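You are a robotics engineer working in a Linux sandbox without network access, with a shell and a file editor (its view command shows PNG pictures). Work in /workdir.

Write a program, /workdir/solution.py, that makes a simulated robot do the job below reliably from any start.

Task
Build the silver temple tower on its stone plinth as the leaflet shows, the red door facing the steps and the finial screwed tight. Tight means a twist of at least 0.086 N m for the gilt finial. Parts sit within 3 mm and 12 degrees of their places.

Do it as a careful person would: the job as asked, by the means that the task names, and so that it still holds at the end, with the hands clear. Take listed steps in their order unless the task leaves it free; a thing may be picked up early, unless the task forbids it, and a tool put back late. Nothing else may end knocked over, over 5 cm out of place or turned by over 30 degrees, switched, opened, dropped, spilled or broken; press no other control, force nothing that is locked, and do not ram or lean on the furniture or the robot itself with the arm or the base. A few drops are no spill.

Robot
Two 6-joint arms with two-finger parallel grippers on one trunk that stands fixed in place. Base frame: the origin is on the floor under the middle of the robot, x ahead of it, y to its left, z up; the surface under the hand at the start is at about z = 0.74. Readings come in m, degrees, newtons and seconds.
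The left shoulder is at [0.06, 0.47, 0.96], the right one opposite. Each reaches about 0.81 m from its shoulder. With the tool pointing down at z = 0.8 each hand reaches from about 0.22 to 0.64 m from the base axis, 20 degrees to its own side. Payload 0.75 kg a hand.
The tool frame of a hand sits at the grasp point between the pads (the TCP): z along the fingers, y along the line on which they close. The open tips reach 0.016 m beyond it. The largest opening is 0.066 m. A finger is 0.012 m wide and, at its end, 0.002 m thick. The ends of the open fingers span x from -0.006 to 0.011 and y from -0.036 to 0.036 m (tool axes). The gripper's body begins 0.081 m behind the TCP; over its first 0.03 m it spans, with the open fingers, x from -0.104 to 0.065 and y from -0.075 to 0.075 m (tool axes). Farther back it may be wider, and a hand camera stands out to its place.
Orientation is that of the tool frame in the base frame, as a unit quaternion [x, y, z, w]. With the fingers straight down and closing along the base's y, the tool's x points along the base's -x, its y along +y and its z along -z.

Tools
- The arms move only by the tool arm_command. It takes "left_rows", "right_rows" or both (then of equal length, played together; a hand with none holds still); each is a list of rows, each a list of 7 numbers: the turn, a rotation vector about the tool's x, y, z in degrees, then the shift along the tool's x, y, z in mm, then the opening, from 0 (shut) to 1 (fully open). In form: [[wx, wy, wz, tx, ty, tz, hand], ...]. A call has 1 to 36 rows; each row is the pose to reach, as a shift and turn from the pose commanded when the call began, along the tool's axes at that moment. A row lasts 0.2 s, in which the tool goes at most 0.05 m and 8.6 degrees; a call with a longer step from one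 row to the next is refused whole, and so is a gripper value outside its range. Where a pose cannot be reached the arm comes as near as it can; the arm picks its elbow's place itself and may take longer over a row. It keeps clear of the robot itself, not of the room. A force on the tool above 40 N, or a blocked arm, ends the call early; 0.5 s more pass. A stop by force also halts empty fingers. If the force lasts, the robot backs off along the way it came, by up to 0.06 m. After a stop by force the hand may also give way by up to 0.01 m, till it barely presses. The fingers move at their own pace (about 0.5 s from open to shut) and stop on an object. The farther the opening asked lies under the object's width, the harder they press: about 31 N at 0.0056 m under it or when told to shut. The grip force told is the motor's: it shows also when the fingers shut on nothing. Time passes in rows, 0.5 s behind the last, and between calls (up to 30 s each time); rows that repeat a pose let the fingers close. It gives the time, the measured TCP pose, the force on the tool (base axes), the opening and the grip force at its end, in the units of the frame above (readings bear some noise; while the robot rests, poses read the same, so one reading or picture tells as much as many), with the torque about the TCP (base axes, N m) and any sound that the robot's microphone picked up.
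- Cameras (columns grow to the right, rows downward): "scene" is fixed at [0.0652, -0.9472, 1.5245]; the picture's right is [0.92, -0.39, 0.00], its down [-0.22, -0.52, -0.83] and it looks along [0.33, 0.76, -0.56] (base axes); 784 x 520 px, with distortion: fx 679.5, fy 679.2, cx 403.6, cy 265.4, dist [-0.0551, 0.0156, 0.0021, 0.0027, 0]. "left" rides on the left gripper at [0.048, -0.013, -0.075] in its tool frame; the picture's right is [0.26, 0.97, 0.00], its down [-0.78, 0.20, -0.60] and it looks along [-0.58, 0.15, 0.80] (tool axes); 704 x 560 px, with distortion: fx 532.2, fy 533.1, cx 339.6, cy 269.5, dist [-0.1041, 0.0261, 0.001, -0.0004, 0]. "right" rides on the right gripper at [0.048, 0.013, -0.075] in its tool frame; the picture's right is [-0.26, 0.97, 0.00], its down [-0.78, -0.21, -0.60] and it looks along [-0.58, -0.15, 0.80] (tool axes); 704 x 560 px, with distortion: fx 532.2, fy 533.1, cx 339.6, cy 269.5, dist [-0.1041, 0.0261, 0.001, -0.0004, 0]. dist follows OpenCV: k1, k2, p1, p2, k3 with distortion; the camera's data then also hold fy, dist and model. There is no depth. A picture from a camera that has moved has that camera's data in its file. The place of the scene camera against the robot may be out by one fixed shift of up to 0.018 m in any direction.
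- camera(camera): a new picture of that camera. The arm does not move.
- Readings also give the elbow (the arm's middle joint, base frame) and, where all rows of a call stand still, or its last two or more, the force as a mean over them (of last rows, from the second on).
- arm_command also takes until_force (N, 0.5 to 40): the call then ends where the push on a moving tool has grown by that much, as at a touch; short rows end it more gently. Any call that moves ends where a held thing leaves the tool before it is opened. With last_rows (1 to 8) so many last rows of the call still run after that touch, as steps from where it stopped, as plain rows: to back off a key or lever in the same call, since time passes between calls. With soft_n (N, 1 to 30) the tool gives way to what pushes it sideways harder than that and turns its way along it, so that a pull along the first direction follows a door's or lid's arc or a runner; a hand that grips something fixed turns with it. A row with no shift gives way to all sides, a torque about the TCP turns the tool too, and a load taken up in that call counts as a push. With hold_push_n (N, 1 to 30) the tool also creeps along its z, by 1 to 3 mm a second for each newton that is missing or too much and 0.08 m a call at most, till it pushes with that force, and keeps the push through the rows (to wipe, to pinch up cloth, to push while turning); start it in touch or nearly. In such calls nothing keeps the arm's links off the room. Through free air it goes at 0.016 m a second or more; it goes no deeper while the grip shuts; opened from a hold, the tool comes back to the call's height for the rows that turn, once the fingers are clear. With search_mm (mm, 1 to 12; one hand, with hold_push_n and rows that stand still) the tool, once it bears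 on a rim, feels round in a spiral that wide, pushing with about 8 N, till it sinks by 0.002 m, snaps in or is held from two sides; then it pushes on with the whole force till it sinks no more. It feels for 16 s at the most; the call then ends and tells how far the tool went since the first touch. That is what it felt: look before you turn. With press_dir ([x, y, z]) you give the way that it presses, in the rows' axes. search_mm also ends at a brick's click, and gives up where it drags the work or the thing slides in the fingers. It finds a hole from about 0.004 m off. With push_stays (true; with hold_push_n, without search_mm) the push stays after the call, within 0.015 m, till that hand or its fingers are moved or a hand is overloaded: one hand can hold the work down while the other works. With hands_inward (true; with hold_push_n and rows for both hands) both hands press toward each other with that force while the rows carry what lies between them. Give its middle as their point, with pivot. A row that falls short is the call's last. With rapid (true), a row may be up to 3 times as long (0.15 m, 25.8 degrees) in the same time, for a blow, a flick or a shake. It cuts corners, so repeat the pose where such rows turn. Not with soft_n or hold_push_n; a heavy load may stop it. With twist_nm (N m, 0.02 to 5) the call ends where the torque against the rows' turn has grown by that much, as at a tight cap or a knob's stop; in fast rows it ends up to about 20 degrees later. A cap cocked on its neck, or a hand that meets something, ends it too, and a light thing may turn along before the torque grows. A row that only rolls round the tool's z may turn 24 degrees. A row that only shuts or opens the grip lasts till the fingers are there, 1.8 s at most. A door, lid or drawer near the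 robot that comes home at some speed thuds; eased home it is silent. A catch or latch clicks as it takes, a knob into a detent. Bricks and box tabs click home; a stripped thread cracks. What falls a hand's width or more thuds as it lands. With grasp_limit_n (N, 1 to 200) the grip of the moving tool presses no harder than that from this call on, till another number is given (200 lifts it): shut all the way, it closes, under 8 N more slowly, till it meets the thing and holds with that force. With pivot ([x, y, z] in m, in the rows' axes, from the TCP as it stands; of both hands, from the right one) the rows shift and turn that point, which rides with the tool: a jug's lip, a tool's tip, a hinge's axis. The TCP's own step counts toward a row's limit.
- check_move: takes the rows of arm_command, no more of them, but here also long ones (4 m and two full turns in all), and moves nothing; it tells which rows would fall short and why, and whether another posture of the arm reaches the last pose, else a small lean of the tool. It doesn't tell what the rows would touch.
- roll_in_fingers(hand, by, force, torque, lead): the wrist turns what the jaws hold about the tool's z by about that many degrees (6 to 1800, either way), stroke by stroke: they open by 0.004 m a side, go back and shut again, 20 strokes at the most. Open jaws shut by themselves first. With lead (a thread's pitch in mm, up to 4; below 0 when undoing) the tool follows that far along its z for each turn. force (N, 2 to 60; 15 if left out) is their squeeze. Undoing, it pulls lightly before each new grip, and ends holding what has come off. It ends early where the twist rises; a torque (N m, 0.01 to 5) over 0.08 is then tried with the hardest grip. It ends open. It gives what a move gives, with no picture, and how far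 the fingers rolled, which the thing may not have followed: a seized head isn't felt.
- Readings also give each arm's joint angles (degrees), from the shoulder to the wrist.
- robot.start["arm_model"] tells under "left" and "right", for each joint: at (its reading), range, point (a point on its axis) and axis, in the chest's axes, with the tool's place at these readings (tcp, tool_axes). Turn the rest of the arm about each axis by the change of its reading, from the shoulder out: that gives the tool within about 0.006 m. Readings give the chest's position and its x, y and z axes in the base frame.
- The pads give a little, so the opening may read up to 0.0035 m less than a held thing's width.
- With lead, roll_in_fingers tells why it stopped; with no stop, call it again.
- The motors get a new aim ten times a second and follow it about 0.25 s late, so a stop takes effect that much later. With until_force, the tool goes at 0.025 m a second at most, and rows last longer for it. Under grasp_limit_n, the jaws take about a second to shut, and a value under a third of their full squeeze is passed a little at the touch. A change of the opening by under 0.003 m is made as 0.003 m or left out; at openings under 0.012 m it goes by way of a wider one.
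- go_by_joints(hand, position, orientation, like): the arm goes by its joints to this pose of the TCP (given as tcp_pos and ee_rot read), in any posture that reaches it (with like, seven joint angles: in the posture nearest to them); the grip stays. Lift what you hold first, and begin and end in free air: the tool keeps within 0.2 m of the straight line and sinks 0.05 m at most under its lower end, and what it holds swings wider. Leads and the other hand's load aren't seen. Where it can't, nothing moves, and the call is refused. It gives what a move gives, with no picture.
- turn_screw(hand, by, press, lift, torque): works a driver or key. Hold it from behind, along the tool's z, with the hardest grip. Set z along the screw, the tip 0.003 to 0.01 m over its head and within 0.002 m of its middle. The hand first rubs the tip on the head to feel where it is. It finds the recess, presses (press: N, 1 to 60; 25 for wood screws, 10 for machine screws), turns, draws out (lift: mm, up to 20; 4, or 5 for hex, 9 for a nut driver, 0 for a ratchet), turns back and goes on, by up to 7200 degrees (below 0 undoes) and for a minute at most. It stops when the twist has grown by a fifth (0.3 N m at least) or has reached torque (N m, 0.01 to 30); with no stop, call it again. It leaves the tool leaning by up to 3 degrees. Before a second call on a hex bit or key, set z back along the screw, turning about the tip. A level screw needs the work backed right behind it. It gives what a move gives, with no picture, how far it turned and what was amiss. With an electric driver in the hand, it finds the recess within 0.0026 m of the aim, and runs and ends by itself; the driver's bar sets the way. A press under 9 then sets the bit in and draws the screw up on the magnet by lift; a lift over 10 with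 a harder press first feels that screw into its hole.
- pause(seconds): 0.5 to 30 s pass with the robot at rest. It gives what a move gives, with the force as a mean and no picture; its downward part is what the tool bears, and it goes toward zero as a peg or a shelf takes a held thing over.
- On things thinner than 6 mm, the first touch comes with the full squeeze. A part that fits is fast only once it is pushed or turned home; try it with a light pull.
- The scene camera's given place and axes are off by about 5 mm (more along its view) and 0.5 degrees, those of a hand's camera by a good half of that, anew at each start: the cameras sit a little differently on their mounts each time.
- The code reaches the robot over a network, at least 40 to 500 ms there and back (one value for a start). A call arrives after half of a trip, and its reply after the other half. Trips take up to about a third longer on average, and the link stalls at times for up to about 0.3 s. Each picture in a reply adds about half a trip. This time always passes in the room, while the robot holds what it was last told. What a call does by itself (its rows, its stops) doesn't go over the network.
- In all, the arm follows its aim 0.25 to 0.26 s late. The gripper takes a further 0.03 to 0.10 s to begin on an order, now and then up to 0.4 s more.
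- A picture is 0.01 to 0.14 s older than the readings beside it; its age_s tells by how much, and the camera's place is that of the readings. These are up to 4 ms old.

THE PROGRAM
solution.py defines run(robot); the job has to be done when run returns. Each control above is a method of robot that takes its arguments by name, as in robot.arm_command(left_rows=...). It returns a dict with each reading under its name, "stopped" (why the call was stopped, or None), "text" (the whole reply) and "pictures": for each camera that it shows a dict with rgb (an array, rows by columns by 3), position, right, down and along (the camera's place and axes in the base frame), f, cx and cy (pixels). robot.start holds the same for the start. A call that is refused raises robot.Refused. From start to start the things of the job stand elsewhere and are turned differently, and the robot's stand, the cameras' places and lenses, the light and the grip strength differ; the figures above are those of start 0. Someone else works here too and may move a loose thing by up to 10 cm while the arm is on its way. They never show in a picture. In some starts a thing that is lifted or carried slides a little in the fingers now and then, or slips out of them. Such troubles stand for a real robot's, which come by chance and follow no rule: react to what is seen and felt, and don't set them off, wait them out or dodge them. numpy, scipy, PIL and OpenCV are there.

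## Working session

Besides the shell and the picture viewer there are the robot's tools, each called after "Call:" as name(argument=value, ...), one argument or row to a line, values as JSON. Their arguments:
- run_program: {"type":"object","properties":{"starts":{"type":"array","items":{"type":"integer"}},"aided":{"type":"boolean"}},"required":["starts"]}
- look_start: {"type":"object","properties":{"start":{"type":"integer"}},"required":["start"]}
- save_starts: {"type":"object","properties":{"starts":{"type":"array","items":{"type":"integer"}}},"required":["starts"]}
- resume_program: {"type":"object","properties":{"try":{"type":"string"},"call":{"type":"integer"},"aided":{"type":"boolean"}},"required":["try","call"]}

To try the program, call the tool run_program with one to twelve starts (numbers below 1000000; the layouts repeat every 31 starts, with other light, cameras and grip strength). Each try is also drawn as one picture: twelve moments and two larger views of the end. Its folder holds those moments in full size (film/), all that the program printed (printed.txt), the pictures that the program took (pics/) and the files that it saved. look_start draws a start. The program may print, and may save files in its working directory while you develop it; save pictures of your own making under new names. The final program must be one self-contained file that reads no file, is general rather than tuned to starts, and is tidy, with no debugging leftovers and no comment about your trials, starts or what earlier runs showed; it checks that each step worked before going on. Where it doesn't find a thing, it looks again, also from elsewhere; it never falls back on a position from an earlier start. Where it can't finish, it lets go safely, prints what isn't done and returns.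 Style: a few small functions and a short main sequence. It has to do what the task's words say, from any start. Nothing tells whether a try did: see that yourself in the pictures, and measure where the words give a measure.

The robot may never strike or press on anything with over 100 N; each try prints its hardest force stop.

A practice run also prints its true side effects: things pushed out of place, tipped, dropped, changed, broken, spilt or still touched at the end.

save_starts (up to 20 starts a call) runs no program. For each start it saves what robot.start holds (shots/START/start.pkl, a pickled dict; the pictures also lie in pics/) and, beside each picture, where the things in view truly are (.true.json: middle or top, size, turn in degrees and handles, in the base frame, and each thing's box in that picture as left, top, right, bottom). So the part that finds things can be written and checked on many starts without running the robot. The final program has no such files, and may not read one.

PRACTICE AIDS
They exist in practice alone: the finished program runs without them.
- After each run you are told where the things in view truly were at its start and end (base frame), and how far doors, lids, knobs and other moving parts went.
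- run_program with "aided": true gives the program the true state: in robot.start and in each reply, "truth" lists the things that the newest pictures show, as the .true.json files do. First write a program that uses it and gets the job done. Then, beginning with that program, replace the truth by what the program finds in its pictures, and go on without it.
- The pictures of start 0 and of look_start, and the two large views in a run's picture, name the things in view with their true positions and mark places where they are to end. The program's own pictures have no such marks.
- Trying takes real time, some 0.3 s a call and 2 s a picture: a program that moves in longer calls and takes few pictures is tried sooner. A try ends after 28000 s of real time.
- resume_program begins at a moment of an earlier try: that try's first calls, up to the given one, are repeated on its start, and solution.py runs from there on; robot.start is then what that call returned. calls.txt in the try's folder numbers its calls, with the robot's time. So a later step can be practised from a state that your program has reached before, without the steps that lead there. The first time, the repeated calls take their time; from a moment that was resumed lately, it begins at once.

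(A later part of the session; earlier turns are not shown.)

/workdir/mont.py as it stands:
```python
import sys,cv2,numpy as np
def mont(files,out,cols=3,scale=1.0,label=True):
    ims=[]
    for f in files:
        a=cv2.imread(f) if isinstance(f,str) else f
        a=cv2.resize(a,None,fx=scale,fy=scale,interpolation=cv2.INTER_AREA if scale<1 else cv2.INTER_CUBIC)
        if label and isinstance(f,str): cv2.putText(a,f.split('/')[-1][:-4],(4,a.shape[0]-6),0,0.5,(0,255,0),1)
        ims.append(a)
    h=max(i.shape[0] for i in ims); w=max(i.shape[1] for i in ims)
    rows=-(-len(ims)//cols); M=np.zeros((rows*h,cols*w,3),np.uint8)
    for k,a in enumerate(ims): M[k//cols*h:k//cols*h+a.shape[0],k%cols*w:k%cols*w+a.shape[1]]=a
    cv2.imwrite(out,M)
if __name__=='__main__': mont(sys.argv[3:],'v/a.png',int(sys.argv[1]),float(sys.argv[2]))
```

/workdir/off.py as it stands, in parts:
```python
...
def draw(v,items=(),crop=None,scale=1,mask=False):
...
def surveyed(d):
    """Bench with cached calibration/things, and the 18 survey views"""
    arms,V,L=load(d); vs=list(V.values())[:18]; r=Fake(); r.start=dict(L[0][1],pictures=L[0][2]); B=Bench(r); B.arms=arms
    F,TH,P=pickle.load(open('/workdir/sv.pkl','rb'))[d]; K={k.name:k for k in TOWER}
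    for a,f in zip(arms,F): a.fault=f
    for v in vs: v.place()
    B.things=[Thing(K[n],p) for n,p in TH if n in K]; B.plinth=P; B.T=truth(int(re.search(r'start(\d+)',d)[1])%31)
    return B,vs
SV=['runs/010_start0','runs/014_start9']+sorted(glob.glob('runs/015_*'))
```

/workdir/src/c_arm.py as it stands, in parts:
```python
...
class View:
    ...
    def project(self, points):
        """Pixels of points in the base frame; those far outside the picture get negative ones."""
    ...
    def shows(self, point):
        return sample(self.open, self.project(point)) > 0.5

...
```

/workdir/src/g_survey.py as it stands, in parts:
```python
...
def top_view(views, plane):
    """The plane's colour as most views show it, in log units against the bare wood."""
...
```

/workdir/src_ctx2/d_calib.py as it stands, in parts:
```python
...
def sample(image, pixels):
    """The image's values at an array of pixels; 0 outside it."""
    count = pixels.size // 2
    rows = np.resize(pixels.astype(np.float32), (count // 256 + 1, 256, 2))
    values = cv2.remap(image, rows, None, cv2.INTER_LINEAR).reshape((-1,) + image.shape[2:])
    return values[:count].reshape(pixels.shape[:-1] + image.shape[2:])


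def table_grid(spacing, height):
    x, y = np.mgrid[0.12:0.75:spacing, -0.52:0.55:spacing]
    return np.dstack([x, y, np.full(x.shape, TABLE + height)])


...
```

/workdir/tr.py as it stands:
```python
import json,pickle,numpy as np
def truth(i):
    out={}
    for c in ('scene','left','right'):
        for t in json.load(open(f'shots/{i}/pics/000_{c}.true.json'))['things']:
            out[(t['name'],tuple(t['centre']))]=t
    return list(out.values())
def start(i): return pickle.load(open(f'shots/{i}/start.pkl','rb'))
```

View /workdir/v/a.png

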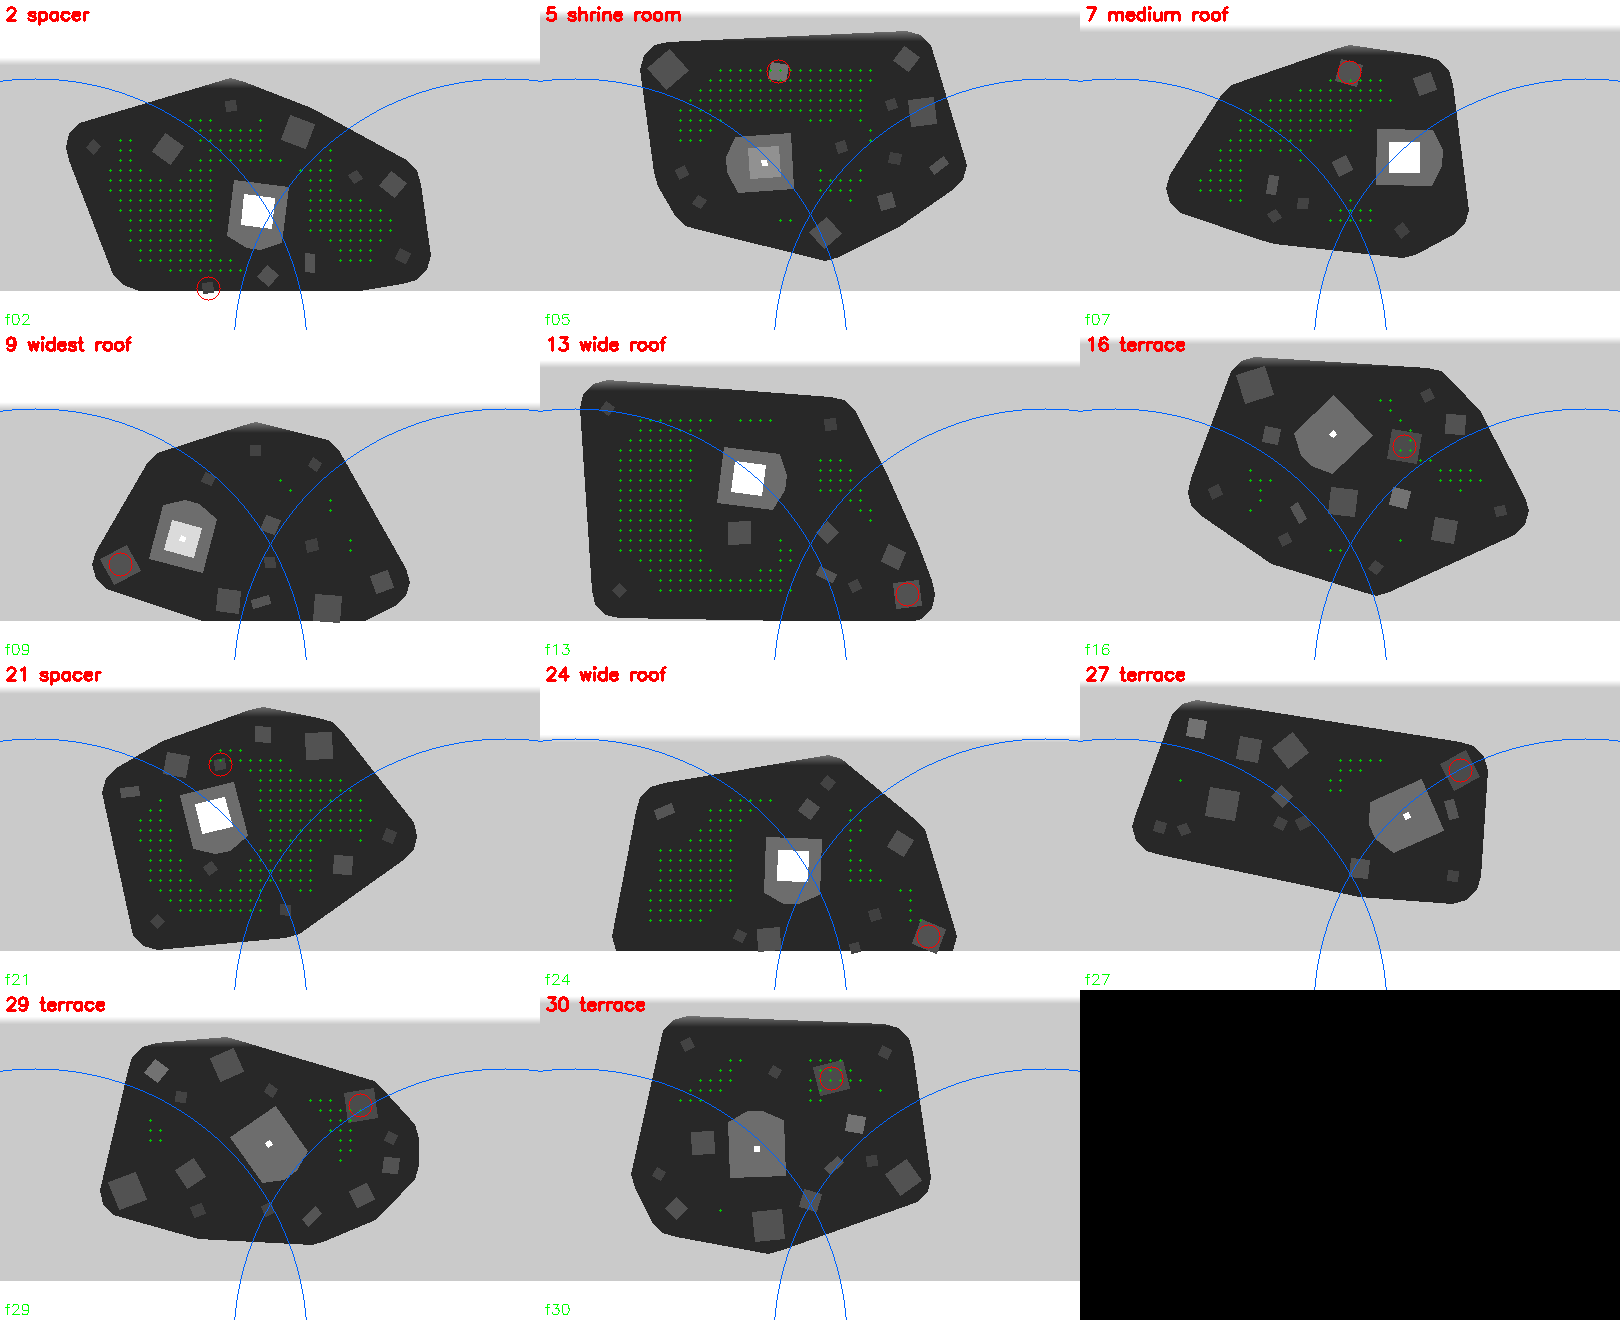

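```bash
cd /workdir; python3 mont.py 2 1 shots/{2,24,5,27}/pics/000_scene.png; python3 - <<'E'
from tr import *
for i in (2,24):
    print(i,[(t['name'],t['centre'],t.get('size')) for t in truth(i) if not any(k in t['name'] for k in ('silver','gilt'))])
E
```

```text
2 [('stone plinth', [0.329, 0.026, 0.851], [0.11, 0.128, 0.222]), ('yellow calico mop', [0.275, -0.355, 0.748], [0.039, 0.039, 0.016]), ('red polish stick', [0.209, -0.37, 0.767], [0.028, 0.018, 0.055])]
24 [('stone plinth', [0.34, 0.036, 0.851], [0.11, 0.128, 0.222]), ('yellow calico mop', [0.275, -0.305, 0.748], [0.039, 0.039, 0.016]), ('red polish stick', [0.209, -0.32, 0.767], [0.028, 0.018, 0.055])]
```

View /workdir/v/a.png

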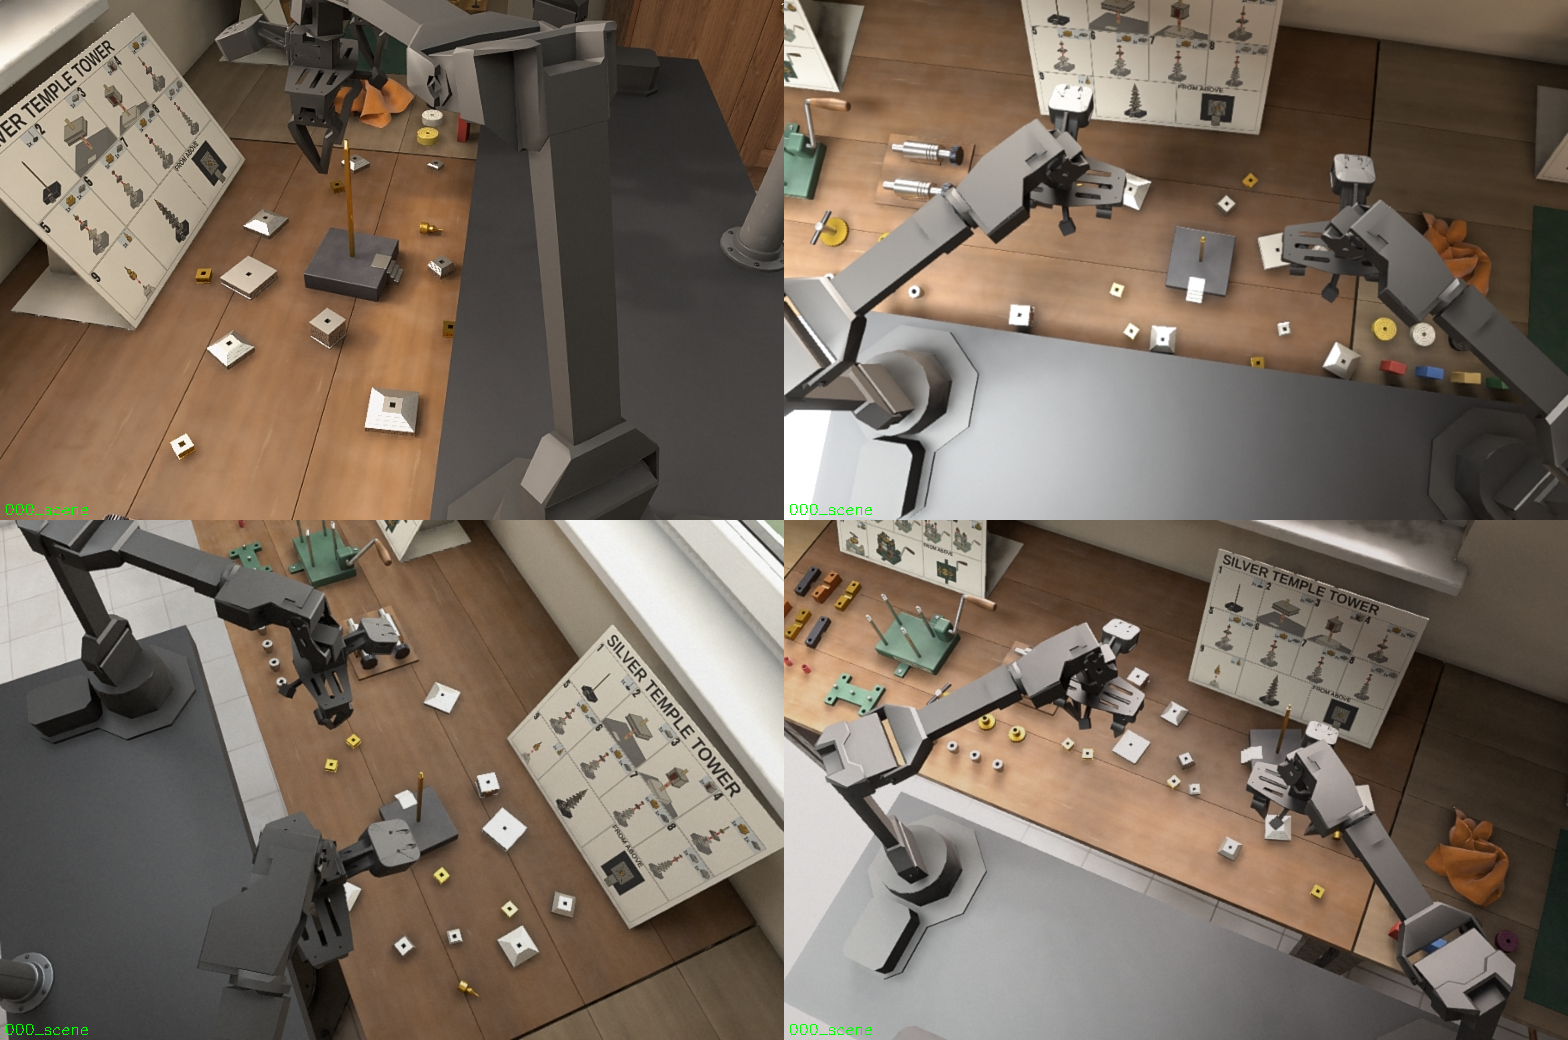

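```bash
cd /workdir; cat > o7.py <<'E'
from off import *
tiles=[]
for d in SV:
    B,views=surveyed(d); plane=table_grid(.002,0); top=top_view(views,plane)
    votes=np.zeros(plane.shape[:2]); n=votes.copy()
    for v in views:
        tones,shown=sample(v.tones,v.project(plane)),v.shows(plane)
        t=tones-np.median(tones[shown&(plane[...,0]>.25)],0)
        sm=cv2.medianBlur(t.astype(np.float32),5)
        chroma=norm(sm-sm.mean(-1,keepdims=True),axis=-1); edge=cv2.morphologyEx(sm.mean(-1),cv2.MORPH_GRADIENT,np.ones((3,3)))
        shown=cv2.erode(shown.astype(np.uint8),np.ones((7,7)))>0
        votes+=shown&(chroma<.13)&(edge<.12); n+=shown
    bare=(votes>.6*n)&(n>1)
    im=np.clip(np.exp(top)*[150,110,80],0,255).astype(np.uint8)[...,::-1].copy()
    im[~bare]=im[~bare]*.6+[100,0,0]
    cv2.drawContours(im,cv2.findContours(bare.astype(np.uint8),cv2.RETR_LIST,cv2.CHAIN_APPROX_SIMPLE)[0],-1,(0,255,0),1)
    tiles.append(im[::-1,::-1])
cv2.imwrite('v/a.png',np.vstack([np.hstack(tiles[k:k+3]+[tiles[0]*0]*(3-len(tiles[k:k+3]))) for k in(0,3,6)]))
E
OMP_NUM_THREADS=1 python3 o7.py; ls runs/013_start2/pics | head -30
```

```text
000_left.json
000_left.png
000_right.json
000_right.png
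000_scene.json
000_scene.png
```

View /workdir/v/a.png

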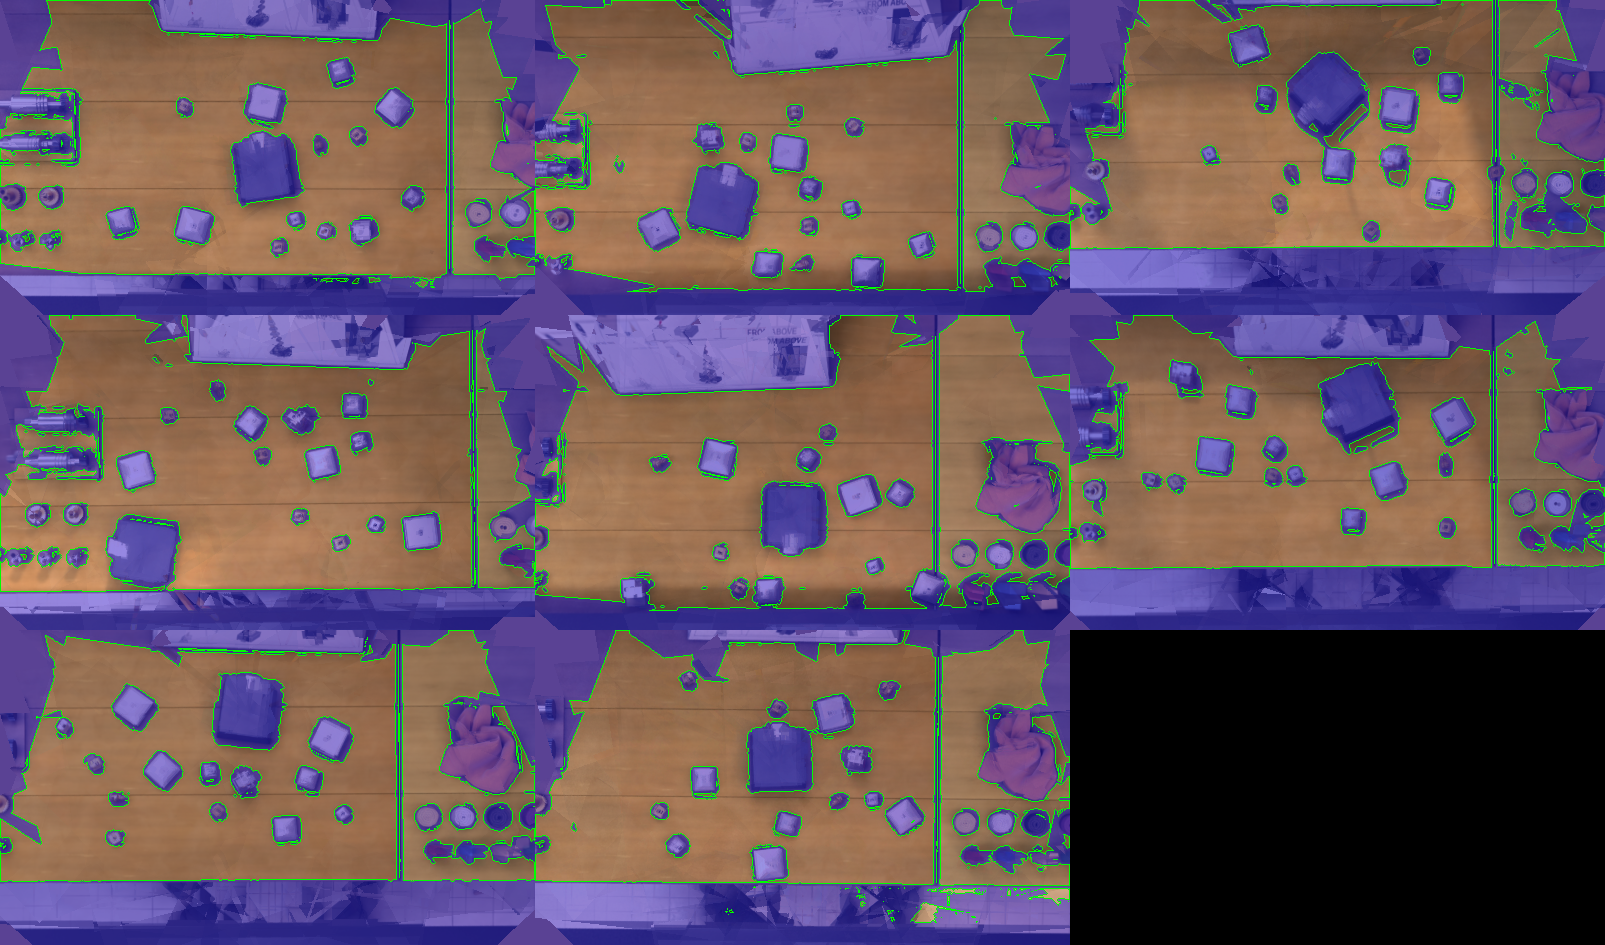

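```bash
cd /workdir; cat > o8.py <<'E'
from off import *
B,views=surveyed('runs/015_start55'); ims=[]
for v in sorted(views,key=lambda v:-v.eye[0]*v.shows(np.array([.18,v.eye[1],.82])))[:2]:
    print(v.eye); im=cv2.convertScaleAbs(draw(v),alpha=1.6)
    for z,c in((.833,(0,255,0)),(.813,(0,255,255)),(.793,(0,0,255))):
        for u in v.project(np.array([[.18,y,z] for y in np.arange(-.4,.4,.03)])): cv2.circle(im,tuple(u.astype(int).tolist()),2,c,-1)
    ims.append(im)
cv2.imwrite('v/a.png',np.hstack(ims))
for i in range(31):
    print(i,[t['centre'][:2] for t in truth(i) if 'red polish' in t['name']],end=' ')
E
OMP_NUM_THREADS=1 python3 o8.py
```

```text
[ 0.3387 -0.1997  1.1993]
[0.332  0.1995 1.2075]
0 [[0.259, -0.42]] 1 [[0.259, -0.32]] 2 [[0.209, -0.37]] 3 [] 4 [[0.259, -0.42]] 5 [] 6 [[0.209, -0.32]] 7 [[0.309, -0.37]] 8 [[0.309, -0.47]] 9 [] 10 [[0.259, -0.42]] 11 [[0.309, -0.32]] 12 [] 13 [] 14 [[0.259, -0.32]] 15 [] 16 [[0.309, -0.37]] 17 [[0.259, -0.42]] 18 [] 19 [[0.209, -0.37]] 20 [] 21 [[0.259, -0.37]] 22 [] 23 [] 24 [[0.209, -0.32]] 25 [[0.259, -0.42]] 26 [] 27 [[0.309, -0.37]] 28 [[0.259, -0.42]] 29 [[0.309, -0.37]] 30 [[0.309, -0.32]] 
```

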